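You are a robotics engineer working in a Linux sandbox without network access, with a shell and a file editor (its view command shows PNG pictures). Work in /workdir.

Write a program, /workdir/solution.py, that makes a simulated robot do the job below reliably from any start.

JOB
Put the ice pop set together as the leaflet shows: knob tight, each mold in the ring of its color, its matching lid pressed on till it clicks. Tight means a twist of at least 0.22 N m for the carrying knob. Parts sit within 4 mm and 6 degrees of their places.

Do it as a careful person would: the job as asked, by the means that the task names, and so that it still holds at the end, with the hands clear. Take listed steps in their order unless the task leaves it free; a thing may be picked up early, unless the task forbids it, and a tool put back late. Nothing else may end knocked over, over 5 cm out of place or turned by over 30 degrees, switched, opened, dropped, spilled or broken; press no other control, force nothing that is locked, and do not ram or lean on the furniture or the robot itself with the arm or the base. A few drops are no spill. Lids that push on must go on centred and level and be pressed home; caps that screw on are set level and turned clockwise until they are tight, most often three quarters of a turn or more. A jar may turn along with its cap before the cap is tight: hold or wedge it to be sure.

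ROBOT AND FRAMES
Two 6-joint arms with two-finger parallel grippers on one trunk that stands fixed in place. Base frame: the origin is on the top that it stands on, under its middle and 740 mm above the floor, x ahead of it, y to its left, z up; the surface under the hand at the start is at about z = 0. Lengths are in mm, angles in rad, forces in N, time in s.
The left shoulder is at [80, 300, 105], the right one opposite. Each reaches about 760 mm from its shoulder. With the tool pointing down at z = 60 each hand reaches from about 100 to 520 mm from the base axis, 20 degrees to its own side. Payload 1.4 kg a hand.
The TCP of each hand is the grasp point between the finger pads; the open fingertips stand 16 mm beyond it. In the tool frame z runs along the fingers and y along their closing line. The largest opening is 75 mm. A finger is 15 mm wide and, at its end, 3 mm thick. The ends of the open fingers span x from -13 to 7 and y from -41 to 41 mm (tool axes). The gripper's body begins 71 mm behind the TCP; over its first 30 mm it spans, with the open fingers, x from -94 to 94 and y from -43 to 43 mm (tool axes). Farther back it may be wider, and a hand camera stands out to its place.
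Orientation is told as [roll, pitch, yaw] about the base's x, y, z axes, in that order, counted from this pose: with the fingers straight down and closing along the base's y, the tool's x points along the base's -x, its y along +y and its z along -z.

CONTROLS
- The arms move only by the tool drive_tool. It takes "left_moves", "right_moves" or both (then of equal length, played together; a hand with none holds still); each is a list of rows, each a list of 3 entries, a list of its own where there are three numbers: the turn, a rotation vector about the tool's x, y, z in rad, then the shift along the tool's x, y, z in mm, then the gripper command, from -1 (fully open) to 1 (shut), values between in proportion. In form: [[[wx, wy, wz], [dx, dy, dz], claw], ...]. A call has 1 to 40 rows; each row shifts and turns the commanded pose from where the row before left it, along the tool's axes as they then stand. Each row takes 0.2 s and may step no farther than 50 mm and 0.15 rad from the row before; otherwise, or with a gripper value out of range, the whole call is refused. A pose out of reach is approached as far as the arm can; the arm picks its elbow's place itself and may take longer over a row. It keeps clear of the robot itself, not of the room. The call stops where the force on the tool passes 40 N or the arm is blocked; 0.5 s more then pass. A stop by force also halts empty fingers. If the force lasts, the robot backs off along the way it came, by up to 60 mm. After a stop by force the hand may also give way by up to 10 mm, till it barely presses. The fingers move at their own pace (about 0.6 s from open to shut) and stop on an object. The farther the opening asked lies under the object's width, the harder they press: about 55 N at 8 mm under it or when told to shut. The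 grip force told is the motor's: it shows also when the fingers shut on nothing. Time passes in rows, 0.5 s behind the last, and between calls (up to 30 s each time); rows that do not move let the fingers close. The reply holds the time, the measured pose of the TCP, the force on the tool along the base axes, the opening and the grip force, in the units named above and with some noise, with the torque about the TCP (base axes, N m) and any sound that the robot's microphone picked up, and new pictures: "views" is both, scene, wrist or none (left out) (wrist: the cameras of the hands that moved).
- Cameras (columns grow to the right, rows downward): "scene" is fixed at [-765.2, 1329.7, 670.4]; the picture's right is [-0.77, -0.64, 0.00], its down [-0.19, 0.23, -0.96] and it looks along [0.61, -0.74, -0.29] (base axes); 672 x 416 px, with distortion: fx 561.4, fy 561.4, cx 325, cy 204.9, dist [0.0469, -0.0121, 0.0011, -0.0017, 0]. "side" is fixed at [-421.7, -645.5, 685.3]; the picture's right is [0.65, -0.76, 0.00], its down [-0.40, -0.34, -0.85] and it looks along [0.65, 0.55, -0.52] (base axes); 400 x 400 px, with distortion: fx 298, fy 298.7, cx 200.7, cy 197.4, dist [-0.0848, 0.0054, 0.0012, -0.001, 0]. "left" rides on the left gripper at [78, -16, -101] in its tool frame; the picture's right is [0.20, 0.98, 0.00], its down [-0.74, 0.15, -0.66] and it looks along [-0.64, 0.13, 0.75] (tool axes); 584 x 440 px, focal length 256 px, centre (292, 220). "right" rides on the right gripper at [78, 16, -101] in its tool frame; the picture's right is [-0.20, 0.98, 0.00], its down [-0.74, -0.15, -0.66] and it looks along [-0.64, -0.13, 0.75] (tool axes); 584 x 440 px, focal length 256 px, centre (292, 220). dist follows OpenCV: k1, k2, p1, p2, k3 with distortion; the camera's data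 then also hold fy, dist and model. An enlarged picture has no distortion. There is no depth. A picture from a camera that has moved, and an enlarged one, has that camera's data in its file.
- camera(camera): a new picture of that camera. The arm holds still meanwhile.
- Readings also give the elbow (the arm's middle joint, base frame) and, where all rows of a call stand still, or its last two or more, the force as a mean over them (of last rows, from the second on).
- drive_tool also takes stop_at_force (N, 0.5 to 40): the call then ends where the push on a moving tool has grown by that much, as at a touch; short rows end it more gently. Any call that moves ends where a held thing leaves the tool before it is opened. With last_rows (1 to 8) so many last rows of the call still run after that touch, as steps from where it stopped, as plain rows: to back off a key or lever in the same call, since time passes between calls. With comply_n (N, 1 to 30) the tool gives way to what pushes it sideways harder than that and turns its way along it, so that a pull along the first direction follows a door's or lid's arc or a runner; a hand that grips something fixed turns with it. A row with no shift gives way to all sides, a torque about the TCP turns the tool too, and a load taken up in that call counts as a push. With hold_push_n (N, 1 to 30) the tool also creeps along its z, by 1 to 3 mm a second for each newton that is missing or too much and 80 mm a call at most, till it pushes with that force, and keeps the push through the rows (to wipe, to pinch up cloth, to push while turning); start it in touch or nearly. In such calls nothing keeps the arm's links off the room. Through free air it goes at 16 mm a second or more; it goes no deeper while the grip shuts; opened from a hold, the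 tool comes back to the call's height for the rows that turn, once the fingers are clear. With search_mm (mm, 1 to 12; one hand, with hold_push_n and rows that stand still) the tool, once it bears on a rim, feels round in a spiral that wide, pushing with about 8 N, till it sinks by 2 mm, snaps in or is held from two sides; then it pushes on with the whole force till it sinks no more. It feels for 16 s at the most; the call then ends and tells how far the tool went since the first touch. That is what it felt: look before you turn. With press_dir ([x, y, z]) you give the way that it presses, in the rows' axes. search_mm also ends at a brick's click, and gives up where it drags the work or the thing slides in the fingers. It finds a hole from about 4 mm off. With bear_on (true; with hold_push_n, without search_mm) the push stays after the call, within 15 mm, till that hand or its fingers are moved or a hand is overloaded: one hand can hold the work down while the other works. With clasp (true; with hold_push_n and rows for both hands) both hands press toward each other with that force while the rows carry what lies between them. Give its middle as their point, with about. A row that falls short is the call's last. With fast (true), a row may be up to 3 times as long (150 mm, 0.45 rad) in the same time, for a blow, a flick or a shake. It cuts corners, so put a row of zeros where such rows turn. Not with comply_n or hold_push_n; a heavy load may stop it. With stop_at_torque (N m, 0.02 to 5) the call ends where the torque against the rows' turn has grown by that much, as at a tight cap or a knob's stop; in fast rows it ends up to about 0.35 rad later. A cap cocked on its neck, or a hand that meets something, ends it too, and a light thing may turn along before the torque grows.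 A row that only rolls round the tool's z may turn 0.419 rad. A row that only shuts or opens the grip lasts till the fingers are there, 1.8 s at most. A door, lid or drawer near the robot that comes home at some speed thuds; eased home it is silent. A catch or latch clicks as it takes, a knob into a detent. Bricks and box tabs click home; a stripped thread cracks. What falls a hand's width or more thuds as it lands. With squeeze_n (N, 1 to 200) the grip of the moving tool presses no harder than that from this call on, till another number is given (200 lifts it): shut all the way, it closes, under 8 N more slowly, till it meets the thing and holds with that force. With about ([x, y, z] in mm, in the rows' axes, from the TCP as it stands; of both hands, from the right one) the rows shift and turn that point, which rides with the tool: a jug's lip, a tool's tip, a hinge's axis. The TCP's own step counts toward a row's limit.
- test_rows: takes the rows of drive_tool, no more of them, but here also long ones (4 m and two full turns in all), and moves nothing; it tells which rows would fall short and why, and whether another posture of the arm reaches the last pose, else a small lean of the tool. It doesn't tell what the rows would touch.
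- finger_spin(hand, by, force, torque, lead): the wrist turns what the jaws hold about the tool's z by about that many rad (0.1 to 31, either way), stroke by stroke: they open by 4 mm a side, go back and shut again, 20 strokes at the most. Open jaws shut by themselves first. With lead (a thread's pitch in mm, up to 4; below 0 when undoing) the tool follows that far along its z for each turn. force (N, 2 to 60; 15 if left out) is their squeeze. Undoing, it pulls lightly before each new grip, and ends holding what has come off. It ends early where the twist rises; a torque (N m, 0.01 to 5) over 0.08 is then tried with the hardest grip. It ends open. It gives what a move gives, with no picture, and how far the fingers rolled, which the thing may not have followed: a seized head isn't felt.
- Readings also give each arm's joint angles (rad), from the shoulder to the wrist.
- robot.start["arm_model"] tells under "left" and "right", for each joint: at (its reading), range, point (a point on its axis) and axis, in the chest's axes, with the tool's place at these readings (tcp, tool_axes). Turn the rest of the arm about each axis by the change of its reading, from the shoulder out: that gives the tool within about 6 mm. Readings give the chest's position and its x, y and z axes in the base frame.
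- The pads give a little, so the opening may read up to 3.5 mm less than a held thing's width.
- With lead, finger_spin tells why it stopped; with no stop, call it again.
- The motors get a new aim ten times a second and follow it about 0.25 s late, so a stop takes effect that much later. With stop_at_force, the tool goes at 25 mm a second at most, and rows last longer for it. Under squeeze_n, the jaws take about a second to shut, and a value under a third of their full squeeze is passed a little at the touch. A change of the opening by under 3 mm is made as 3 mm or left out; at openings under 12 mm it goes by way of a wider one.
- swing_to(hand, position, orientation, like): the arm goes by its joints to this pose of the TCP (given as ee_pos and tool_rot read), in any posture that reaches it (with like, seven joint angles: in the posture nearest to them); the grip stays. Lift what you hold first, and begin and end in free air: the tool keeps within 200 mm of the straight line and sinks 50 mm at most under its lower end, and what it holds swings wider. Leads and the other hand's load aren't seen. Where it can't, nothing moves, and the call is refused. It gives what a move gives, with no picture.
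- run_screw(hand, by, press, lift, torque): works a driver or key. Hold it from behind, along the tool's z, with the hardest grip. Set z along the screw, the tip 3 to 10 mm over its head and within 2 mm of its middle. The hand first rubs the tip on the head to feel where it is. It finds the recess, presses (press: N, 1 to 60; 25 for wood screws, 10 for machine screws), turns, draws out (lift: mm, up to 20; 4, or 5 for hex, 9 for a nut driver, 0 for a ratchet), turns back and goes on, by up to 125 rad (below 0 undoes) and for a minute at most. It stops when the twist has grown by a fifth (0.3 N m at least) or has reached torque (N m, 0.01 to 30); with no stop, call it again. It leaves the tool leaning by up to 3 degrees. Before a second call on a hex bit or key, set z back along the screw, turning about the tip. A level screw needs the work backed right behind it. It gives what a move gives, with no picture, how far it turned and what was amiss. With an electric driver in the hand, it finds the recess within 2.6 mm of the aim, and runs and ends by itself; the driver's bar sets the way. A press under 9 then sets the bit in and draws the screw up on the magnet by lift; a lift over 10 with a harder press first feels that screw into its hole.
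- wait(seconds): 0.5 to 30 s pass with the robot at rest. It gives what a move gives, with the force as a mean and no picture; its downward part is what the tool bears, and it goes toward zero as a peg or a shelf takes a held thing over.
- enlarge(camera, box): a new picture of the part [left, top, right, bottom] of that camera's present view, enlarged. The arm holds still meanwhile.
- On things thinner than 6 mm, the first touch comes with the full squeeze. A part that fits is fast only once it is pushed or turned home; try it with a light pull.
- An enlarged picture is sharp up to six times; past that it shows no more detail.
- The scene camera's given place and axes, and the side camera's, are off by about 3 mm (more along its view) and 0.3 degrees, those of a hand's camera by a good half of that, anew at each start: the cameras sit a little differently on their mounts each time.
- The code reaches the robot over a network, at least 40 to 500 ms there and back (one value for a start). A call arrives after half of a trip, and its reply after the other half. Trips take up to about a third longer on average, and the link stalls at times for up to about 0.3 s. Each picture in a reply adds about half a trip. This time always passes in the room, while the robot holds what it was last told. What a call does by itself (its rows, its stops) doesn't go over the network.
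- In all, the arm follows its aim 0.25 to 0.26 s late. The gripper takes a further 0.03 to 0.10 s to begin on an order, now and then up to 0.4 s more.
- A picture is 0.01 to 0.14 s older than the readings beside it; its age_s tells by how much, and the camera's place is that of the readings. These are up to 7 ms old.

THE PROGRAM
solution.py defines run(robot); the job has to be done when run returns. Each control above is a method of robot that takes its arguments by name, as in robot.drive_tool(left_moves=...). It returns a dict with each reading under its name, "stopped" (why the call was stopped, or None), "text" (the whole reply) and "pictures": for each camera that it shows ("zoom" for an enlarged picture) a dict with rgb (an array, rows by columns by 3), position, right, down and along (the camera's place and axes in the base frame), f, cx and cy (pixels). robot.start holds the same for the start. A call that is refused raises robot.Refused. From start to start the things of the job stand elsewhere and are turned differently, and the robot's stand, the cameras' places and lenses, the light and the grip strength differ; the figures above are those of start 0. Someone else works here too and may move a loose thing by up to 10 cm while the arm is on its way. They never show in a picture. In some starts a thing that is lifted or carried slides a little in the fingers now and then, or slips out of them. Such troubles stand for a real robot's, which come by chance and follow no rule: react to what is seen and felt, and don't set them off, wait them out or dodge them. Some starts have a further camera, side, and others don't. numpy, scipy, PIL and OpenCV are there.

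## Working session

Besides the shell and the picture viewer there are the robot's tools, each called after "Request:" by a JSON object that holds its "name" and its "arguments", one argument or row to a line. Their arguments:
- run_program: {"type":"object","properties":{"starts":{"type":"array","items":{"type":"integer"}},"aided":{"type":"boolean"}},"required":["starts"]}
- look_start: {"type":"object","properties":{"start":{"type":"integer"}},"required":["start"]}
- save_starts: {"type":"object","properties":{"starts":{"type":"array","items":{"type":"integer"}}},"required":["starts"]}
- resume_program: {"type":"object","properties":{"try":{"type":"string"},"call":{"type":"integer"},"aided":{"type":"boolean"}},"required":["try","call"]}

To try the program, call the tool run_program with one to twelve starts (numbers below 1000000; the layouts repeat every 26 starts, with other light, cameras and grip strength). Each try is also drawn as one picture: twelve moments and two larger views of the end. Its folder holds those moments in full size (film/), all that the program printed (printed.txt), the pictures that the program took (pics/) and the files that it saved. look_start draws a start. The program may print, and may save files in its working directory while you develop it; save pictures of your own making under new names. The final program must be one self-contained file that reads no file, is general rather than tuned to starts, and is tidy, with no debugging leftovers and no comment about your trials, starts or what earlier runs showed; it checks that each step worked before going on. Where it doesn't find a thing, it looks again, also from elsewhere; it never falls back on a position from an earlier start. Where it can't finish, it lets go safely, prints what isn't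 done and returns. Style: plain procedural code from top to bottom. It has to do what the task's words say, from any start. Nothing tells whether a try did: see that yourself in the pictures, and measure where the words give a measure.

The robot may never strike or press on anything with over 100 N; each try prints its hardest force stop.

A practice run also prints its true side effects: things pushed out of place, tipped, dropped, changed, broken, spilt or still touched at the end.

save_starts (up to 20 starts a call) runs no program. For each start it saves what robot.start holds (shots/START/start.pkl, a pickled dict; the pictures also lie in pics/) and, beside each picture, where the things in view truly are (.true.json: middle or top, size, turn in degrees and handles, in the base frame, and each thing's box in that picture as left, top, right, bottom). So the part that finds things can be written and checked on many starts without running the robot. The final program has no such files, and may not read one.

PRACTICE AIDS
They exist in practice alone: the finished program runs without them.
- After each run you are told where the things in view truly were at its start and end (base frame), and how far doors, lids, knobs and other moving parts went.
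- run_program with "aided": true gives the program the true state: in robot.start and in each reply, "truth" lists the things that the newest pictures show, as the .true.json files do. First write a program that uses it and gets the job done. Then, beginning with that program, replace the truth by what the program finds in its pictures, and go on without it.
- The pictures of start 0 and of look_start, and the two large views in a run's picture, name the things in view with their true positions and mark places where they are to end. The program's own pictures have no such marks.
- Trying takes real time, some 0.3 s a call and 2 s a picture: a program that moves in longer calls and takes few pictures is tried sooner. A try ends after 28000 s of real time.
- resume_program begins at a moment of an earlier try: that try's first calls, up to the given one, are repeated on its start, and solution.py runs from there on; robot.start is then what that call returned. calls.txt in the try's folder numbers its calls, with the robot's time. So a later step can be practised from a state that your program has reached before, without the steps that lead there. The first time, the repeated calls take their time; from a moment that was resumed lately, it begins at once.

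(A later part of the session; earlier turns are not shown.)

```bash
cd /workdir && cat src/p3_motion.py src/p4_vision.py
```

```text
# ---------------------------------------------------------------- motion

WIDE = 75.0
FRICTION = np.array([5.0, 9, 11, 9, 7, 8]) * 1e-3  # how far each joint trails its command
PARKED = np.array([0, -0.55, 1.6, 1.48, 0, 0])


class Trouble(Exception):
    """A step didn't work."""


def read_pose(reply, hand):
    rotation = Rotation.from_euler('xyz', reply[f'{hand}_tool_rot'])
    return pose_of(rotation, reply[f'{hand}_ee_pos']) @ DOWN


def picture_pose(picture):
    axes = np.column_stack([picture['right'], picture['down'], picture['along']])
    return pose_of(Rotation.from_matrix(axes), picture['position'])


def carry_along(hand):
    name = arms[hand]['holds']
    if name:
        things[name]['pose'] = true_tool(hand) @ things[name]['held']


def note(reply):
    for hand, arm in arms.items():
        arm['q'] = solve(inverse(arm['foot']) @ read_pose(reply, hand))
        carry_along(hand)
        arm['opening'] = reply[f'{hand}_opening']
        arm['twist'] = reply[f'{hand}_wrist_torque'][2]
    if world['part'] and any(sound in str(reply.get('heard')) for sound in ('snap', 'click')):
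        things[world['part']]['clicked'] = True
    return reply


def read_tool(hand, q):
    """The tool's pose as the robot reckons it from joint angles."""
    return arms[hand]['foot'] @ chain(q)[..., 6, :, :]


def between(a, b, count):
    """Steps from a to b that start and end softly."""
    share = (1 - np.cos(np.linspace(0, np.pi, count + 1)[1:])) / 2
    return a + share[:, None] * (b - a)


def rows_through(hand, commands):
    """Rows that take the commanded pose through these joint angles."""
    arm, rows = arms[hand], []
    T = read_tool(hand, arm['command'])
    for goal in read_tool(hand, commands):
        whole = gap(T, goal)
        count = int(max(np.linalg.norm(whole[:3]) / 48, np.linalg.norm(whole[3:]) / 0.145)) + 1
        for _ in range(count):
            step = whole.reshape(2, 3) @ T[:3, :3] / count
            rows.append([step[1].round(6).tolist(), step[0].round(4).tolist(), arm['claw']])
            T = nudge(T, whole / count)
    return rows


def command(hand, commands, **options):
    """Send the motors through these joint angles. Returns the last reply."""
    rows = rows_through(hand, np.array(commands))
    for first in range(0, len(rows), 40):
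        moves = {f'{hand}_moves': rows[first:first + 40]}
        try:
            reply = note(world['robot'].drive_tool(**moves, **options))
        except world['robot'].Refused as refusal:
            arms[hand].update(command=arms[hand]['q'], adrift=True)
            raise Trouble(f'a move of the {hand} arm was refused: {refusal}')
        if reply['stopped']:
            arms[hand].update(command=arms[hand]['q'], adrift=True)
            return reply
        if 'out of reach' in reply['text']:
            arms[hand].update(command=arms[hand]['q'], adrift=True)
            raise Trouble(f'the {hand} arm fell short of a pose')
    arms[hand]['command'] = commands[-1]
    return reply


def with_lead(hand, path):
    """Commands that make the joints follow a path in spite of their friction."""
    arm = arms[hand]
    lead, last, commands = arm['command'] - arm['q'], arm['q'], []
    for q in path:
        moved = np.abs(q - last) > 1e-3
        lead = np.where(moved, np.where(q > last, *arm['lead']), lead)
        last = np.where(moved, q, last)
        commands.append(np.clip(q + lead, LOWER, UPPER))
    return commands


def follow(hand, path):
    """Move along joint angles through free air, and learn the joints' friction from it."""
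    arm = arms[hand]
    before = arm['q'] if len(path) < 4 else path[-4]
    reply = command(hand, with_lead(hand, path))
    if reply['stopped']:
        raise Trouble(f'the {hand} arm was stopped: {reply["stopped"]}')
    trail = np.clip(arm['command'] - arm['q'], -0.035, 0.035)
    for lead, way in zip(arm['lead'], (1, -1)):
        ran = (path[-1] - before) * way > 2e-3
        lead[ran] += 0.5 * (trail - lead)[ran]


def steps_for(hand, a, b, pace=1.0):
    """How many rows a move between two postures takes."""
    d = gap(read_tool(hand, a), read_tool(hand, b))
    need = max(np.linalg.norm(d[:3]) / 36, np.linalg.norm(d[3:]) / 0.1, np.abs(b - a).max() / 0.1)
    return int(need / pace) + 2


def path_through(hand, postures, pace=1.0):
    """Rows' worth of joint angles from the present posture through the given ones."""
    corners = [arms[hand]['q'], *postures]
    return np.vstack([between(a, b, steps_for(hand, a, b, pace)) for a, b in zip(corners, corners[1:])])


def line_to(hand, T, speed):
    """Joint angles, row by row, that take the tool straight to a true pose at about this speed."""
    here = true_tool(hand)
    whole = gap(here, T)
    count = int(max(np.linalg.norm(whole[:3]), 150 * np.linalg.norm(whole[3:])) / (0.2 * speed)) + 2
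    path = joints_for(hand, np.array([nudge(here, step) for step in between(0, whole, count)]))
    if slack(path).min() < -0.01:
        raise Trouble(f'a pose is out of reach of the {hand} arm')
    return path


def slide(hand, T, speed=60):
    follow(hand, line_to(hand, T, speed))


def settle(hand, T, within=1.0, tries=4, point=(0, 0, 0)):
    """Correct the tool's pose till a point that it carries is this near to where it should be."""
    for tried in range(tries + 1):
        here = true_tool(hand)
        miss = (apply(T, [point]) - apply(here, [point]))[0] * (1, 1, 0.5)
        if tried == tries or (np.linalg.norm(miss) < within and np.linalg.norm(gap(here, T)[3:]) < 0.02):
            return np.linalg.norm(miss)
        slide(hand, T, 15)


def ask_opening(hand, opening):
    """Have the fingers open or shut with the next move."""
    arms[hand]['claw'] = float(np.clip(1 - 2 * opening / WIDE, -1, 1))


def set_grip(hand, opening, **options):
    """Open or shut the fingers while the arm holds still."""
    ask_opening(hand, opening)
    return command(hand, [arms[hand]['command']], **options)


def resync(hand):
    """After a stop the command is only roughly known; a swing to the present pose sets it anew."""
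    arm = arms[hand]
    q = np.clip(arm['q'], LOWER + 0.03, UPPER - 0.03)
    T = read_tool(hand, q)
    angles = Rotation.from_matrix((T @ DOWN)[:3, :3]).as_euler('xyz')
    try:
        note(world['robot'].swing_to(hand=hand, position=T[:3, 3].tolist(), orientation=angles.tolist()))
        arm.update(command=q, adrift=False)
    except world['robot'].Refused:
        pass


def wake_up(robot):
    """Set up what is known at the start."""
    start = robot.start
    world.update(robot=robot, part=None, aim=('left', PARKED), errors=np.tile(ERROR_MEAN, (2, 1)),
                 bounds=np.array([(0, -400), (520, 400)], float))
    for hand in HANDS:
        axis = np.array(start['arm_model'][hand]['point'][0]) * (1, 1, 0)
        base = shift(axis + np.round(start['chest position']))
        q = solve(inverse(base) @ read_pose(start, hand))
        mount = inverse(read_pose(start, hand)) @ picture_pose(start['pictures'][hand])
        arms[hand] = dict(foot=base, mount=mount, q_seen=q, command=q, adrift=True, claw=-1.0,
                          lead=np.array([FRICTION, -FRICTION]), holds=None, width=0.0,
                          gains=np.ones(3, np.float32))
    note(start)
    list_things()
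    for hand in HANDS:
        balance_white(hand, start['pictures'][hand])


# ---------------------------------------------------------------- pictures

# For the six colors and wood: hue and its tolerance (degrees), the least and the full saturation.
HUES = np.array([(0, 15, 0.25, 0.55), (24, 10, 0.3, 0.62), (50, 12, 0.3, 0.62), (127, 40, 0.18, 0.42),
                 (220, 26, 0.25, 0.52), (272, 28, 0.18, 0.42), (36, 14, 0.21, 0.37)], np.float32)


def view_from(hand, q, opening, picture):
    """A picture with its camera's true place in a posture, and a mask of what the robot leaves free."""
    view = dict(hand=hand, q=q, image=picture['rgb'], f=picture['f'],
                centre=np.array([picture['cx'], picture['cy']]) - 0.5)
    view['pose'] = camera_pose(hand, q)
    fingers = [finger_corners(side, opening) for side in (1, -1)]
    solids = [corners(PALM)] + [finger[k:k + 8] for finger in fingers for k in (0, 4, 8, 12)]
    tool = true_tool(hand, q)
    hidden = silhouette(view, [apply(tool, solid) for solid in solids], 0.016 * view['f'])
    for start, end, radius in robot_rods(hand):
        for uv, depth in zip(*project(view, np.linspace(start, end, 20))):
            if depth > 2 * radius:
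                cv2.circle(hidden, uv.astype(int).tolist(), int(0.7 * radius * view['f'] / depth), 1, -1)
    hidden |= silhouette(view, [corners(FOOT_BOX) + arm['foot'][:3, 3] for arm in arms.values()], 0)
    view['free'] = hidden == 0
    return view


def view_of(hand, picture):
    arm = arms[hand]
    arm['q'] = solve(inverse(arm['foot']) @ picture_pose(picture) @ inverse(arm['mount']))
    forget_remainder(hand, arm['q'])
    carry_along(hand)
    balanced = picture['rgb'].astype(np.float32) * arm['gains']
    return view_from(hand, arm['q'], arm['opening'], dict(picture, rgb=balanced))


def balance_white(hand, picture):
    """The gripper is gray, so its color in a picture tells the cast of light and camera."""
    view = view_of(hand, picture)
    gripper = cv2.erode((~view['free']).astype(np.uint8), np.ones((21, 21))) > 0
    gripper[:int(view['centre'][1]) + 30] = False
    gray = view['image'][gripper].mean(0)
    arms[hand]['gains'] *= gray.mean() / gray


def photograph(hand, points=None):
    """A view from the hand's camera, enlarged round the points if there are any."""
    robot, arm = world['robot'], arms[hand]
    if points is None:
        return view_of(hand, robot.camera(camera=hand)['pictures'][hand])
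    lens = robot.start['pictures'][hand]
    size = np.array(lens['rgb'].shape[1::-1], float)
    whole = dict(pose=camera_pose(hand, arm['q']), f=lens['f'], centre=size / 2)
    uv = np.clip(project(whole, points)[0], 0, size)
    half = size / 2 * np.clip(((np.ptp(uv, axis=0) + 36) / size).max(), 0.25, 1)
    middle = np.clip((uv.min(0) + uv.max(0)) / 2, half, size - half)
    reply = robot.enlarge(camera=hand, box=np.r_[middle - half, middle + half].tolist())
    return view_of(hand, reply['pictures']['zoom'])


def project(view, points):
    """Pixels and depths of points."""
    local = apply(inverse(view['pose']), points)
    return local[..., :2] / np.maximum(local[..., 2:], 5) * view['f'] + view['centre'], local[..., 2]


def silhouette(view, solids, margin):
    """Mask of convex solids, each given by points, widened by some pixels."""
    mask = np.zeros(view['image'].shape[:2], np.uint8)
    for points in solids:
        uv, depth = project(view, points)
        if depth.min() > 5:
            hull = cv2.convexHull(np.round(uv).astype(np.int32))
            cv2.fillConvexPoly(mask, hull, 1)
            cv2.polylines(mask, [hull], True, 1, int(2 * margin) + 1)
    return mask


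def in_sight(view, uv, depth):
    height, width = view['free'].shape
    inside = (depth > 20) & (uv > 4).all(-1) & (uv < (width - 5, height - 5)).all(-1)
    column, row = np.where(inside, uv.T, 0).astype(int)
    return inside & view['free'][row, column]


def likeness(pixels, paint):
    """How much pixels look like a paint: 0 to 1 for hues, a log of brightness for white and black."""
    hue, saturation, _ = np.moveaxis(cv2.cvtColor(pixels, cv2.COLOR_RGB2HSV), -1, 0)
    wanted, tolerance, least, full = np.moveaxis(HUES[np.minimum(paint, WOOD)], -1, 0)
    off = np.abs((hue - wanted + 180) % 360 - 180)
    colored = np.clip(1.5 - off / tolerance, 0, 1) * np.clip((saturation - least) / (full - least), 0, 1)
    bright = 1.5 * np.log(pixels.mean(-1) + 8)
    return np.where(paint == WHITE, bright - 1.5 * saturation, np.where(paint == BLACK, -bright, colored))


# ---------------------------------------------------------------- fitting outlines

def cast(view, uv, name, pose):
    """Depth and paint of a thing along the rays through these pixels."""
    thing, local = things[name], inverse(pose) @ view['pose']
    origin = local[:3, 3]
    rays = np.c_[(uv - view['centre']) / view['f'], np.ones(len(uv))] @ local[:3, :3].T + 1e-9
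    if thing['kind'] in BOXES:
        ends = (BOXES[thing['kind']] - origin)[:, None] / rays
        enter, leave = ends.min(0).max(-1), ends.max(0).min(-1)
        return np.where((enter < leave) & (enter > 0), enter, np.inf), np.full(len(uv), thing['paint'])
    dx, dy, dz = rays.T[..., None]
    x, y, r0, z0, r1, z1, paint = thing['faces'].T
    ox, oy, flat = origin[0] - x, origin[1] - y, z0 == z1
    slope = (r1 - r0) / np.where(flat, 1, z1 - z0)
    r = r0 + slope * (origin[2] - z0)
    a, b = dx * dx + dy * dy - (slope * dz) ** 2, ox * dx + oy * dy - slope * dz * r
    square = b * b - a * (ox * ox + oy * oy - r * r)
    root = np.sqrt(np.abs(square))
    depth = (z0 - origin[2]) / dz
    off = np.hypot(ox + depth * dx, oy + depth * dy)
    depth = np.where(flat & ((off - r0) * (off - r1) <= 0) & (depth > 0), depth, np.inf)
    for hit in ((root - b) / a, (-root - b) / a):
        z = origin[2] + hit * dz
        valid = ~flat & (square > 0) & ((z - z0) * (z - z1) <= 0) & (hit > 0)
        depth = np.where(valid, np.minimum(depth, hit), depth)
    return depth.min(1), paint[depth.argmin(1)]


def edge_points(thing, eye, step):
    """Points, tangents and paints along every edge that may be part of a thing's outline."""
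    pieces = []
    if thing['kind'] in BOXES:
        ends = corners(BOXES[thing['kind']])
        for i, j in zip(*np.nonzero(np.triu((ends[:, None] != ends).sum(-1) == 1))):
            points = np.linspace(ends[i], ends[j], int(np.linalg.norm(ends[j] - ends[i]) / step) + 2)
            pieces.append((points[1:-1], ends[j] - ends[i], thing['paint']))
    faces = thing['faces'][thing['faces'][:, 6] != PLAIN]
    for x, y, r, z, paint in np.unique(np.r_[faces[:, [0, 1, 2, 3, 6]], faces[:, [0, 1, 4, 5, 6]]], axis=0):
        if r > 0:
            points = circle(r, z, max(8, int(2 * np.pi * r / step)), (x, y))
            pieces.append((points, np.cross(UP, points - (x, y, z)), paint))
    for x, y, r0, z0, r1, z1, paint in faces[np.abs(faces[:, 5] - faces[:, 3]) > step]:
        cosine = (r0 + (r1 - r0) / (z1 - z0) * (eye[2] - z0)) / np.hypot(eye[0] - x, eye[1] - y)
        for side in (1, -1) if abs(cosine) < 1 else ():
            a = np.arctan2(eye[1] - y, eye[0] - x) + side * np.arccos(cosine)
            low, high = (np.array([x + r * np.cos(a), y + r * np.sin(a), z]) for r, z in ((r0, z0), (r1, z1)))
            points = np.linspace(low, high, int(abs(z1 - z0) / step) + 2)
            pieces.append((points[1:-1], high - low, paint))
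    return (np.vstack([points for points, _, _ in pieces]),
            np.vstack([np.broadcast_to(along, points.shape) for points, along, _ in pieces]),
            np.concatenate([np.full(len(points), int(paint)) for points, _, paint in pieces]))


def outline(view, name, pose, others):
    """Visible points of a thing's outline, their outward normals and paints, and their share of it."""
    eye = (inverse(pose) @ view['pose'])[:3, 3]
    step = max(3 * np.linalg.norm(eye) / view['f'], np.ptp(hull_points(name, pose), axis=0).max() / 45)
    points, tangents, paints = edge_points(things[name], eye, step)
    points = apply(pose, points)
    uv, depth = project(view, points)
    along = project(view, points + 1e-3 * unit(tangents) @ pose[:3, :3].T)[0] - uv
    normals = unit(1e3 * along[:, ::-1] * (1, -1))
    aside = 0.12 * view['f'] / np.maximum(depth, 5)[:, None] * normals
    sides = [cast(view, uv + way * aside, name, pose) for way in (-1, 1)]
    on = [(paint == paints) & (np.abs(hit - depth) < 4) for hit, paint in sides]
    off = [np.isinf(hit) | ((paint != paints) & (hit > depth - 2)) for hit, paint in sides]
    normals[on[1] & off[0]] *= -1
    keep = np.flatnonzero((on[0] & off[1]) | (on[1] & off[0]))
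    whole = max(len(keep), 1)
    keep = keep[in_sight(view, uv[keep], depth[keep])]
    for other in others:
        hit, paint = cast(view, uv[keep] + 2.5 * normals[keep], other, things[other]['pose'])
        keep = keep[np.isinf(hit) | ((hit > depth[keep] - 1) & (paint != paints[keep]))]
        keep = keep[cast(view, uv[keep] - 2.5 * normals[keep], other, things[other]['pose'])[0] > depth[keep] - 1]
    return points[keep], normals[keep], paints[keep], len(keep) / whole


def seek_edges(view, uv, normals, paints, reach):
    """How far along each normal the paint ends (pixels), and whether it does."""
    along = np.arange(-reach - 3, reach + 3.01, 0.5)
    where = (uv[:, None] + along[:, None] * normals[:, None]).astype(np.float32)
    pixels = cv2.remap(view['image'], where, None, cv2.INTER_LINEAR, borderMode=cv2.BORDER_REPLICATE)
    like = likeness(pixels, paints[:, None])
    drop = (like[:, :-12] + like[:, 2:-10] + like[:, 4:-8] - like[:, 8:-4] - like[:, 10:-2] - like[:, 12:]) / 3
    row = np.arange(len(uv))
    best = (drop * np.exp(-0.5 * (along[6:-6] / (reach + 1)) ** 2)).argmax(1)
    found = drop[row, best] > 0.3
    near = pixels[row[:, None], best[:, None] + np.arange(13)]
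    profile = (near * unit(near[:, 2] - near[:, 10])[:, None]).sum(-1)
    slope = np.maximum(profile[:, :-2] - profile[:, 2:], 0)
    peak = slope[:, 2:-2].argmax(1)
    mass = slope[row[:, None], peak[:, None] + np.arange(5)]
    mass = np.maximum(mass - 0.3 * mass[:, 2:3], 0) + 1e-6
    return along[best + peak + 3] + 0.5 * mass @ np.arange(-2, 3) / mass.sum(1), found


def overlapping(view, name, pose):
    """The known things that may hide part of this one."""
    def bounds(points):
        uv, depth = project(view, points)
        return uv.min(0) - 15, uv.max(0) + 15, depth.max()
    low, high, _ = bounds(hull_points(name, pose))
    boxes = {other: bounds(hull_points(other)) for other in known(name)}
    return [other for other, (a, b, depth) in boxes.items() if depth > 20 and (a < high).all() and (b > low).all()]


def fit_outline(view, name, start, spread):
    """Fit a thing's outline to the picture, from a pose with this covariance.

    Gives the pose, how well it fits, and what the picture says about it (weight, pull).
    """
    others, pose = overlapping(view, name, start), start
    prior = np.zeros((7, 7))
    prior[:6, :6] = inverse(spread + FIT_FLOOR)
    scale = view['f'] / np.linalg.norm(start[:3, 3] - view['pose'][:3, 3])
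    prior[6, 6] = (0.25 + 0.1 * scale) ** -2  # all edges may seem a little too far out or in
    first = float(np.clip(2 * scale * np.sqrt(np.trace(spread[:3, :3])), 5, 7 + view['f'] / 45))
    for reach in np.round([first, 0.7 * first, 0.45 * first + 1, 3, 2, 2]):
        points, normals, paints, shown = outline(view, name, pose, others)
        if len(points) < 15:
            return dict(pose=pose, good=0.0, shown=0.0, count=0, odd=0.0)
        uv, depth = project(view, points)
        miss, found = seek_edges(view, uv, normals, paints, reach)
        slant = -((uv - view['centre']) * normals).sum(1)
        push = np.c_[normals * view['f'], slant] / depth[:, None] @ view['pose'][:3, :3].T
        J = np.c_[push, np.cross(points - pose[:3, 3], push), np.ones(len(push))]
        come, step = np.r_[gap(start, pose), 0], np.zeros(7)
        for width in np.maximum(reach * np.array([0.7, 0.4, 0.25, 0.2]), 0.6):
            w = found / (1 + ((miss - J @ step) / width) ** 2) ** 2 * min(1, 60 / len(J)) / width ** 2
            weight, pull = J.T @ (J * w[:, None]), J.T @ (w * miss)
            step = np.linalg.solve(weight + prior, pull - prior @ come)
        pose = nudge(pose, step[:6])
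    fits = found & (np.abs(miss - J @ step) < 0.7 + 0.15 * scale)
    pull = pull + weight @ come
    bias = weight[:6, 6] / (weight[6, 6] + prior[6, 6])
    moved = gap(start, pose)
    faint = paints >= WHITE  # shadows and pale grounds swallow black and white edges
    good = np.where(faint, 0.3, 1) @ fits / np.where(faint, 0.3 * 0.75, 1).sum()
    return dict(pose=pose, good=good, shown=shown, count=fits.sum(), odd=moved @ prior[:6, :6] @ moved,
                weight=weight[:6, :6] - np.outer(bias, weight[6, :6]), pull=pull[:6] - bias * pull[6])


# ---------------------------------------------------------------- finding things

CELL = 5.0
ON_TABLE = np.array([12, 12, 0.5, 0.008, 0.008, 0.25])
LEANING = np.array([12, 12, 1.5, 0.08, 0.08, 0.25])
NEAR_PLACE = np.array([4, 4, 4, 0.08, 0.08, 0.1])


def paint_map(view, paint):
    """Likeness to a paint all over the picture; white and black count by contrast."""
    if paint not in view.setdefault('maps', {}):
        like, free = likeness(view['image'], np.array(paint)), view['free'].astype(np.float32)
        if paint in (WHITE, BLACK):
            like = like - cv2.blur(like * free, (121, 121)) / (cv2.blur(free, (121, 121)) + 1e-3)
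            like = np.clip(like, -1, 1) * (cv2.cvtColor(view['image'], cv2.COLOR_RGB2HSV)[..., 1] < 0.5)
        view['maps'][paint] = cv2.GaussianBlur((like * free).astype(np.float32), (0, 0), 1.2)
    return view['maps'][paint]


def search(view, name, low, high):
    """Resting poses between two corners of the table that look like the thing, the best first."""
    thing, layers = things[name], {}
    probes = probes_of(thing['kind'], thing['paint'])
    for part in on_stand()[1:] if name == 'stand' else ():
        if things[part]['paint'] < WOOD:
            seat = inverse(thing['pose']) @ things[part]['pose']
            probes += [(apply(seat, points), paint, weight / 4)
                       for points, paint, weight in probes_of(things[part]['kind'], things[part]['paint'])]
    pad = int(max(np.linalg.norm(points, axis=1).max() for points, _, _ in probes) / CELL) + 2
    size = ((np.array(high) - low) / CELL).astype(int) + 1
    twins = [hull_points(other) for other in known(name) if things[other]['paint'] == thing['paint'] < WOOD]
    unexplained = silhouette(view, twins, 2) == 0
    cells = np.array(grid(*(low[k] + CELL * np.arange(-pad, size[k] + pad) for k in (0, 1)))).T

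    def layer(paint, level):
        if (paint, level) not in layers:
            uv = project(view, np.c_[cells, np.full(len(cells), 6.0 * level)])[0].astype(np.float32)
            layers[paint, level] = cv2.remap(paint_map(view, paint) * unexplained,
                                             uv.reshape(*(size + 2 * pad), 2), None, cv2.INTER_LINEAR)
        return layers[paint, level]

    found = []
    for height, tilt, yaws in RESTS[thing['kind']]:
        scores = np.zeros((len(yaws), *size), np.float32)
        for score, yaw in zip(scores, yaws):
            for points, paint, weight in probes:
                steps = apply(rest_pose(height, tilt, yaw), points) / (CELL, CELL, 6) + (pad, pad, 0)
                for i, j, level in np.round(steps).astype(int).tolist():
                    score += np.float32(weight / len(points)) * layer(paint, level)[i:i + size[0], j:j + size[1]]
        for _ in range(5):
            k, i, j = np.unravel_index(scores.argmax(), scores.shape)
            spot = shift(low[0] + CELL * i, low[1] + CELL * j, 0)
            found.append((scores[k, i, j], spot @ rest_pose(height, tilt, yaws[k])))
            if abs(tilt - 90) < 10:  # it may as well lie the other way round
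                end = turn('z', np.radians(yaws[k])) @ shift(DRUMS[thing['kind']][-1][2], 0, 0)
                found.append((scores[k, i, j], spot @ end @ rest_pose(height, tilt, 180)))
            scores[:, max(i - 5, 0):i + 6, max(j - 5, 0):j + 6] = 0
    found.sort(key=lambda pair: -pair[0])
    return [pose for score, pose in found[:14] if score > max(0.35, 0.6 * found[0][0])]


def rest_spread(name, pose):
    """How little a resting thing's pose is known before its outline is fitted."""
    leans = things[name]['kind'] == 'leaflet' or (things[name]['kind'] == 'lid' and pose[2, 2] > 0.9)
    return LEANING if leans else ON_TABLE


def convincing(fit, least=0.7, shown=0.55):
    return fit['good'] >= least and fit['shown'] >= shown and fit['count'] >= 16 and fit['odd'] < 40


def spread_in(view, name, pose, own=None):
    """Covariance of a thing's pose relative to the camera; own is its spread if it is new."""
    H = sensitivity(view, pose[:3, 3], name if own is None else None)
    return H @ world['spread'] @ H.T + (0 if own is None else np.diag(own ** 2))


def discover(view, name, low=(-40, -850), high=(740, 850)):
    """Look for a thing anywhere in a part of the table, and in its place if it was handled. True if found."""
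    if name == 'stand' and things[name]['pose'] is not None:
        return find_stand_again(view, low, high)
    guesses, best = [(pose, rest_spread(name, pose), 0.55) for pose in search(view, name, low, high)], None
    if things[name]['handled']:
        guesses.append((goal_of(name) @ shift(0, 0, 3), NEAR_PLACE, 0.3))
    for pose, spread, shown in guesses:
        fit = fit_outline(view, name, pose, spread_in(view, name, pose, spread))
        if convincing(fit, 0.7, shown) and (best is None or fit['good'] > best[2]['good']):
            best = pose, spread, fit
    if best:
        assume(name, *best[:2])
        learn(view, name, best[2])
    return best is not None


def confirm(view, name, least=0.65, shown=0.3):
    """Refine a known thing's pose. True if it is there, False if not, None if it can't be told."""
    pose = things[name]['pose']
    fit = fit_outline(view, name, pose, spread_in(view, name, pose))
    if convincing(fit, least, shown):
        learn(view, name, fit)
        return True
    return False if fit['shown'] > 0.6 and (fit['good'] < 0.5 or fit['odd'] >= 40) else None


def confirm_stand(view, sideways=1.5, twist=0.02):
    """Refine the stand with the parts on it, which may have slid together. Gives the names of those seen."""
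    loosen(on_stand(), sideways, twist)
    seen = [name for name in on_stand() if confirm(view, name, shown=0.15)]
    return seen + ['stand'] if set(seen) - {'knob'} else []


def find_stand_again(view, low, high):
    """Look for the stand, with all that is on it, in a part of the table. True if it is found."""
    before = things['stand']['pose']
    guesses, counts = [before] + search(view, 'stand', low, high), []
    for guess in guesses:
        move_stand(guess)
        poses = {name: things[name]['pose'] for name in on_stand() if things[name]['paint'] not in (WHITE, BLACK)}
        fits = [fit_outline(view, name, pose, spread_in(view, name, pose, ON_TABLE / 2)) for name, pose in poses.items()]
        counts.append(sum(fit['count'] for fit in fits if convincing(fit, 0.7, 0.15)))
    found = max(counts) > 60
    move_stand(guesses[np.argmax(counts)] if found else before)
    return found and bool(confirm_stand(view, 8, 0.12))
```

```bash
cd /workdir && cat src/p5_planning.py
```

```text
# ---------------------------------------------------------------- room to move

AMPLE = 25.0  # more clearance than this makes no difference
FOOT_BOX = np.array([(-38, -107, -105), (38, 107, -45)], float)  # from an arm's first joint
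POLE = [((0, 0, 0), (0, 0, 35), 52), ((0, 0, 70), (-125, 0, 570), 30)]


def gripper_balls(hand, opening):
    """Balls (x, y, z, r) that fill the gripper, in tool axes; an array of openings gives a set for each."""
    fingers = []
    for z in (14.5, 9, 2, -6, -15, -25, -36, -48, -60):
        x0, x1, thick = (np.interp(-z, -FINGER[:, 0], FINGER[:, k]) for k in (1, 2, 3))
        count = int((x1 - x0 - thick) / max(7, 0.7 * thick)) + 2
        fingers += [(x, side * thick / 2, z, thick / 2) for side in (1, -1)
                    for x in np.linspace(x0 + thick / 2, x1 - thick / 2, count)]
    body = [(x, y, -81, 19) for x in (-80, -57, -34, -11) for y in (-28, 0, 28)]
    body += [(-44, 0, z, 33) for z in (-110, -140, -170)]
    camera = apply(arms[hand]['mount'], [(0, 0, -14)])[0]
    stalk = np.linspace(camera, (-15, 0, camera[2]), 6)
    balls = np.vstack([fingers, body, np.c_[stalk, (22, 9, 9, 9, 9, 9)]])
    spread = np.zeros(balls.shape)
    spread[:len(fingers), 1] = np.sign(balls[:len(fingers), 1]) / 2
    return balls + np.multiply.outer(opening, spread)


def part_balls(kind):
    """Balls that fill a part, in its own axes."""
    balls = []
    for r, z0, z1 in DRUMS[kind]:
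        size = min(r, (z1 - z0) / 2)
        for z in np.linspace(z0 + size, z1 - size, int((z1 - z0 - size) / max(size, 8)) + 1):
            for ring in np.arange(r - size, -1, -22):
                balls += [(*point, size) for point in circle(ring, z, int(ring / 2.2) + 1)]
    return np.array(balls)


def arm_balls(frames, balls):
    """Middles and radii of the hand's balls, and of seven more that fill forearm and wrist."""
    elbow, wrist = frames[:, 2, None, :3, 3], frames[:, 3, None, :3, 3]
    points = [apply(frames[:, 6], balls[..., :3]), elbow + np.linspace(0, 1, 6)[:, None] * (wrist - elbow),
              apply(frames[:, 4], [(50, 0, 0)])]
    return np.concatenate(points, 1), np.r_[balls[0, :, 3], np.full(7, 42.0)]


def robot_rods(hand):
    """Rods (end, end, radius) that fill the camera pole and the other arm, which is parked."""
    other = HANDS[1 - HANDS.index(hand)]
    frames = true_frames(other, PARKED)
    joints, camera = frames[:, :3, 3], camera_pose(other, PARKED)[:3, 3]
    palm, tips = apply(frames[6], [(-44, 0, -81), (0, 0, 0)])
    return POLE + [(joints[1], joints[2], 48), (joints[2], joints[3], 45), (joints[4], palm, 50),
                   (palm, tips, 30), (palm, camera, 25)]


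def distance_to_box(box, points):
    beyond = np.maximum(box[0] - points, points - box[1])
    return np.linalg.norm(np.maximum(beyond, 0), axis=-1) + np.minimum(beyond.max(-1), 0)


def distance_to_rod(start, end, radius, points):
    along, offset = np.subtract(end, start), points - start
    share = np.clip((offset * along).sum(-1) / (along ** 2).sum(-1), 0, 1)
    return np.linalg.norm(offset - share[..., None] * along, axis=-1) - radius


def distance_to_robot(hand, points):
    """Distance from points to the arms' feet, the pole and the other arm."""
    return np.min([distance_to_box(FOOT_BOX, points - arm['foot'][:3, 3]) for arm in arms.values()]
                  + [distance_to_rod(*rod, points) for rod in robot_rods(hand)], axis=0)


def distance_to(kind, points):
    """Distance from a thing to points given in its own axes; negative inside."""
    if kind in BOXES:
        return distance_to_box(BOXES[kind], points)
    radial, z, distances = np.hypot(points[..., 0], points[..., 1]), points[..., 2], []
    for r, z0, z1 in DRUMS[kind]:
        out, over = radial - r, np.maximum(z0 - z, z - z1)
        inside = np.minimum(np.maximum(out, over), 0)
        distances.append(np.hypot(np.maximum(out, 0), np.maximum(over, 0)) + inside)
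    return np.min(distances, axis=0)


def room_round(points, sizes, names):
    """Distance from each ball to the nearest of the named things, up to AMPLE."""
    room = np.full(points.shape[:-1], AMPLE)
    sizes = np.broadcast_to(sizes, room.shape)
    for name in names:
        span = hull_points(name)
        middle, half = (span.max(0) + span.min(0)) / 2, np.ptp(span, axis=0) / 2 + AMPLE
        near = np.abs(points[..., 1] - middle[1]) < half[1] + sizes
        near[near] = (np.abs(points[near] - middle) < half + sizes[near, None]).all(-1)
        local = apply(inverse(things[name]['pose']), points[near])
        room[near] = np.minimum(room[near], distance_to(things[name]['kind'], local) - sizes[near])
    return room


def room_to_robot(hand, q, balls):
    """For each posture, a safe share of the arm's distance from the robot, which goes by its readings."""
    frames = arms[hand]['foot'] @ chain(q)
    coarse = (balls[0, :, 3] > 8) | (np.arange(balls.shape[1]) % 4 == 0)
    points, sizes = arm_balls(frames, balls[:, coarse])
    room = distance_to_robot(hand, points)
    shoulder, elbow, wrist = (frames[:, k, None, :3, 3] for k in (1, 2, 3))
    for rod in ((shoulder, elbow, 50), (elbow, 0.4 * elbow + 0.6 * wrist, 42)):
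        room[:, :-7] = np.minimum(room[:, :-7], distance_to_rod(*rod, points[:, :-7]))
    return 0.55 * (room - sizes).min(1) - 0.5


def clearance(hand, q, opening, ignore=(), load=None):
    """For each posture, the least distance to things, robot and walls, and the height over the table.

    A load is the name of a part and its pose in the tool's axes.
    """
    balls = gripper_balls(hand, np.broadcast_to(opening, len(q)))
    if load:
        part = part_balls(things[load[0]]['kind'])
        part[:, :3] = apply(load[1], part[:, :3])
        balls = np.concatenate([balls, np.tile(part, (len(q), 1, 1))], 1)
    points, sizes = arm_balls(true_frames(hand, q), balls)
    x, y, z = np.moveaxis(points, -1, 0)
    low, high = world['bounds']
    room = np.min([room_round(points, sizes, known(*ignore)),
                   y - low[1] - sizes, high[1] - y - sizes, high[0] - x - sizes], axis=(0, 2))
    return np.minimum(room, room_to_robot(hand, q, balls)), (z - sizes).min(1)


# ---------------------------------------------------------------- ways through the air

CRUISE = 115.0  # over any loose thing, seen or not


def posture(yaw, lean, pitch, roll=0.0):
    """Joint angles with the hand held high, pitched outward by the given angle."""
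    return np.array([yaw, lean, np.pi - 1.48 - pitch - lean, 1.48, 0.0, roll])


def load_of(hand):
    name = arms[hand]['holds']
    return (name, things[name]['held']) if name else None


def find_way(hand, goal, opening):
    """Postures that lead clear of everything from the present one to the goal."""
    start, load = arms[hand]['q'], load_of(hand)
    ends = np.array([start, goal])

    def measure(q):
        return clearance(hand, q, opening, load[:1] if load else (), load)

    end_room, end_height = measure(ends)
    end_points = true_tool(hand, ends)[:, :3, 3]

    def length(a, b):
        return np.sqrt((((a - b) * (400, 400, 350, 220, 200, 130)) ** 2).sum(-1))

    def free(a, b, margin, cruise):
        q = np.linspace(a, b, int(length(a, b) / 14) + 3)
        room, height = measure(q)
        away = true_tool(hand, q)[:, None, :3, 3] - end_points
        need = np.minimum((end_room + margin / 90 * np.linalg.norm(away, axis=-1)).min(1) - 3, margin)
        floor = np.minimum((end_height + np.linalg.norm(away[..., :2], axis=-1)).min(1) - 8, cruise)
        return (room >= need).all() and (height >= floor).all()

    def raised(q, count, scatter):
        """The posture itself, then others above and nearer than it."""
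        step = (-1, 0, 0) + random.uniform((0, -0.7, -0.7), (0.5, 1.0, 0.7), (count, 3))
        more = np.c_[q[0] + random.normal(0, 0.06, count), q[1:4] + random.uniform(0.1, 0.6, (count, 1)) * step,
                     q[4:] * random.uniform(0, 1.5, (count, 1)).clip(0, 1)]
        more = np.clip(more + random.normal(0, scatter, more.shape), LOWER + 0.05, UPPER - 0.05)
        return np.vstack([q, more, posture(q[0], -0.2, 0.5), posture(q[0], -0.5, 0.5)])

    if free(start, goal, 18, CRUISE):
        return [goal]
    random = np.random.default_rng(int(1e6 * np.abs(start).sum()))
    for margin, cruise, count, scatter in ((18, CRUISE, 14, 0), (10, CRUISE, 25, 0), (8, 80, 80, 0.3),
                                           (4, 40, 150, 0.3)):
        outs = [q for q in raised(start, count, scatter) if free(start, q, margin, cruise)]
        ins = [q for q in raised(goal, count, scatter) if free(q, goal, margin, cruise)]
        ways = [[a, b] for a in outs for b in ins]
        ways.sort(key=lambda way: length(start, way[0]) + length(*way) + length(way[1], goal))
        for a, b in ways[:15] + ways[15::max(1, len(ways) // 25)]:
            if free(a, b, margin, cruise):
                return [q for q in (a, b) if length(q, start) > 1 and length(q, goal) > 1] + [goal]
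    raise Trouble(f'the {hand} arm finds no clear way')


# ---------------------------------------------------------------- grips and routes

# Ways to grip each kind across its axis: the width, the height on the axis, the height that the
# fingertips must keep above, and how far the pads stop short of the axis.
# The first puts a part in its place, the others only move it on the table.
GRIPS = {'carrier': [(36, 0, 7.5, 0)],
         'knob': [(27.4, 47, 0, 0), (27.4, 38, 0, 4)],
         'mold': [(39, 78, 0, 0), (38, 72, 0, 4), (35, 48, 0, 4), (32, 20, 0, 4)],
         'lid': [(15.5, 79, 63.5, 0), (15.5, 79, 63.5, 3.5), (47.6, 58.6, 0, 3), (7.4, 36, 0, 3)]}
SQUEEZE = {'carrier': 30, 'knob': 30, 'mold': 14, 'lid': 30}  # N
PAD = np.array([-3.0, 0.0, 6.5])  # the point between the pads that a part's axis passes through
PLAY, AMPLE_PLAY = 20.0, 36.0  # how much wider than a part the fingers open: round it, and over it
HOVER = 66.0
HOVERS = (30.0, 48.0, HOVER)
SIDES = turn('z', np.radians(np.arange(0, 360, 15)))
NEVER = 1e3


class Blocked(Trouble):
    """There is no room for a hand at a spot."""

    def __init__(self, text, pose):
        super().__init__(text)
        self.spot = pose[:3, 3]


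def grips_of(kind):
    """Tool poses in a part's axes that hold it, their widths, how awkward they are, and which can fit it."""
    leans, choices = np.radians(np.arange(-150, 151, 7.5)), []
    tips = 9.5 * np.cos(leans) + np.maximum(10 * np.sin(leans), -5 * np.sin(leans))
    for rank, (width, height, floor, short) in enumerate(GRIPS[kind]):
        choices += [(shift(0, 0, max(height, floor + tip)) @ turn('y', -lean) @ shift(0, 0, short), width,
                     0.3 * abs(lean - 0.3) + min(rank, 1), rank == 0 and abs(lean) < 1)
                    for lean, tip in zip(leans, tips)]
    if kind == 'knob':  # from end to end
        choices += [(shift(0, 0, 30) @ turn('x', side * np.pi / 2) @ shift(0, 0, 6), 60, 2, False)
                    for side in (1, -1)]
    grips, widths, awkward, fitting = map(np.array, zip(*choices))
    grips = grips @ DOWN @ shift(-PAD)
    clear = own_room('left', kind, grips, widths + 6) > 1.5
    return grips[clear], widths[clear], awkward[clear], fitting[clear]


def own_room(hand, kind, tools, openings):
    """Distance between a part and the gripper, for tool poses in the part's axes."""
    balls = gripper_balls(hand, openings)
    return (distance_to(kind, apply(tools, balls[..., :3])) - balls[..., 3]).min(-1)


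def station_costs(hand, name, places, grips, widths, hovers=HOVERS, spare=0.02, room=1.2):
    """How awkward it is to take or leave a part at places with grips, coming from straight above.

    Also gives the best of the heights to come from. Postures that have given trouble cost more.
    """
    thing, shape = things[name], np.broadcast_shapes(places.shape, grips.shape)
    places, tools = (np.broadcast_to(T, shape).reshape(-1, 4, 4) for T in (places, places @ grips))
    widths = np.broadcast_to(widths, shape[:-2]).ravel()
    index = np.flatnonzero((tools[:, 2, 2] < -0.2) & (np.abs(tools[:, 2, 1]) < 0.55))
    cost, spares, rooms = 2 * tools[:, 2, 1] ** 2, np.ones(len(tools)), np.full(len(tools), AMPLE)
    costs = np.full((len(hovers), len(tools)), NEVER)
    for lift in np.unique(np.minimum([0, 12, 30, *hovers], hovers[-1])):
        raised = shift(0, 0, lift) @ tools[index]
        q = joints_for(hand, raised)
        spares[index] = np.minimum(spares[index], slack(q))
        index, raised, q = (a[spares[index] > spare] for a in (index, raised, q))
        if not len(index):
            break
        openings = np.minimum(widths[index] + (AMPLE_PLAY if lift in hovers else PLAY), WIDE)
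        around, height = clearance(hand, q, openings, [name])
        rooms[index] = np.min([rooms[index], around, 3 * height], axis=0)
        if lift:
            own = own_room(hand, thing['kind'], inverse(places[index]) @ raised, openings)
            rooms[index] = np.minimum(rooms[index], own * (2 if lift in hovers else 10))
        else:
            cost[index] += 0.15 * (q[:, 4] ** 2 + 0.5 * q[:, 5] ** 2) + 0.4 * np.maximum(q[:, 1] - 0.5, 0)
        index, q = (a[rooms[index] > room] for a in (index, q))
        if lift in hovers:
            costs[hovers.index(lift), index] = (
                cost[index] + 0.025 * (hovers[-1] - lift)
                + np.interp(rooms[index], (0, 3, 8, 15, AMPLE), (4.5, 1.4, 0.6, 0.15, 0))
                + np.interp(spares[index], (0, 0.06, 0.18), (3, 0.7, 0))
                + sum(1.5 * np.exp(-((q - bad) ** 2).sum(1) / 0.15) for who, bad in thing['failed'] if who == hand))
    return costs.min(0).reshape(shape[:-2]), np.take(hovers, costs.argmin(0)).reshape(shape[:-2])


def spare_places(name, away=None):
    """Resting poses on free spots of the table where a part can be set down and taken anew."""
    kind = things[name]['kind']
    size = 90 if kind == 'carrier' else 45
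    low, high = world['bounds']
    lines = np.arange(100 + size, 520, 20), np.arange(low[1] + 130, high[1] - 130, 20)
    spots = np.column_stack(grid(*lines, [12]))
    room = np.min([distance_to(things[other]['kind'], apply(inverse(things[other]['pose']), spots))
                   for other in known(name)] + [distance_to_robot('left', spots)], axis=0)
    worth = np.where(room > size + 10, np.minimum(room - size, 70) - 0.1 * np.abs(spots[:, 1]), -np.inf)
    if away is not None:
        worth[np.linalg.norm((spots - away)[:, :2], axis=1) < 200] = -np.inf
    rests = [np.eye(4)] if kind != 'lid' else []
    for height, tilt, _ in RESTS[kind]:
        if 0 < tilt < 100:
            lying = shift(-0.5 * DRUMS[kind][-1][2], 0, 0) @ rest_pose(height, tilt, 0)
            rests += list(SIDES[::2] @ lying)
    places = []
    while worth.max() > -np.inf and len(places) < 10 * len(rests):
        spot = spots[worth.argmax()]
        places += [shift(spot[0], spot[1], 0) @ rest for rest in rests]
        worth[np.linalg.norm(spots - spot, axis=1) < 75] = -np.inf
    return np.array(places).reshape(-1, 4, 4)


def plan_route(name, away=None):
    """The best first leg of a part's way to its place, or away from a spot.

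    Gives the hand, its grip, the width gripped, and where to leave the part (None: in its place).
    """
    kind, pose = things[name]['kind'], things[name]['pose']
    leans, widths, awkward, fitting = grips_of(kind)
    grips = (SIDES[2::4] if kind == 'carrier' else SIDES) @ leans[:, None]  # the hub has six flats

    def costs_at(place, wanted, hovers=HOVERS):
        """By hand, lean and side."""
        costs = np.full((2, *grips.shape[:2]), NEVER)
        for hand, cost, some in zip(HANDS, costs, np.broadcast_to(wanted, costs.shape[:2])):
            cost[some] = station_costs(hand, name, place, grips[some], widths[some, None], hovers)[0]
        return costs

    take = costs_at(pose, True) + awkward[:, None]
    if take.min() > 4 + things[name]['troubles'] / 2:
        raise Blocked(f'no hand can well take the {name}', pose)
    leave = np.full(take.shape[:2], NEVER)
    if away is None:
        leave = costs_at(goal_of(name), fitting, STAGES[kind][:1]).min(-1)
        if leave.min() >= NEVER:
            raise Blocked(f'no hand can put the {name} in its place', goal_of(name))
    total, via = take + leave[..., None], None
    places = spare_places(name, away) if total.min() > 2.2 else []
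    if len(places):
        wanted = (take.min(-1) < take.min() + 3) | (leave < leave.min() + 2) & (leave < NEVER)
        rest = np.array([costs_at(place, wanted).min(-1) + (abs(place[2, 2]) < 0.2) for place in places])
        onward = np.minimum((rest + awkward + leave).min((1, 2)), 12)
        drop = rest + onward[:, None, None] + 1.5
        detour = take + drop.min(0)[..., None]
        if detour.min() < total.min():
            total, via = detour, places[drop.argmin(0)]
    if total.min() >= NEVER:
        raise Blocked(f'no hand can move the {name} on', pose)
    k, lean, side = np.unravel_index(total.argmin(), total.shape)
    return HANDS[k], grips[lean, side], widths[lean], None if via is None else via[k, lean]


def plan_shove(name):
    """How to push a part toward more room with shut fingers: the hand, its pose at the part, the stroke."""
    pose, kind, hull = things[name]['pose'], things[name]['kind'], hull_points(name)
    low, high = world['bounds']
    yaws, pitches, backs = grid(np.radians(np.arange(0, 360, 30)), (0.15, 0.5, 0.9), np.arange(20, 120, 8))
    fingers = turn('z', yaws) @ turn('y', pitches) @ DOWN @ shift(0, 0, -16)
    best = (NEVER, None, None, None)
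    for stroke in circle(80, 0, 16):
        swept = hull + np.linspace(0, stroke, 5)[:, None]
        rooms = [distance_to(things[other]['kind'], apply(inverse(things[other]['pose']), swept))
                 for other in known(name)]
        rooms += [distance_to_robot('left', swept), *np.moveaxis(swept[..., :2] - low, -1, 0),
                  *np.moveaxis(high - swept[..., :2], -1, 0)]
        rooms = np.min(rooms, axis=(0, 2))
        if rooms.min() < min(rooms[0], 4) - 1:
            continue
        starts = hull.mean(0) * (1, 1, 0) - np.outer(backs, unit(stroke))
        grips = inverse(pose) @ shift(starts + np.outer(5 + 8 * np.sin(pitches), UP)) @ fingers
        near = own_room('left', kind, grips, 0)
        grips = grips[(near > 5) & (near < 14)]
        for hand in HANDS:
            costs = station_costs(hand, name, shift(np.linspace(0, stroke, 3))[:, None] @ pose, grips, -PLAY)[0]
            costs = costs.mean(0) + costs.max(0) - min(rooms[-1], 70) / 12
            if costs.min(initial=NEVER) < min(best[0], NEVER / 2):
                best = costs.min(), hand, grips[costs.argmin()], stroke
    if best[1] is None:
        raise Blocked(f'no hand can push the {name}', pose)
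    return best[1:]
```

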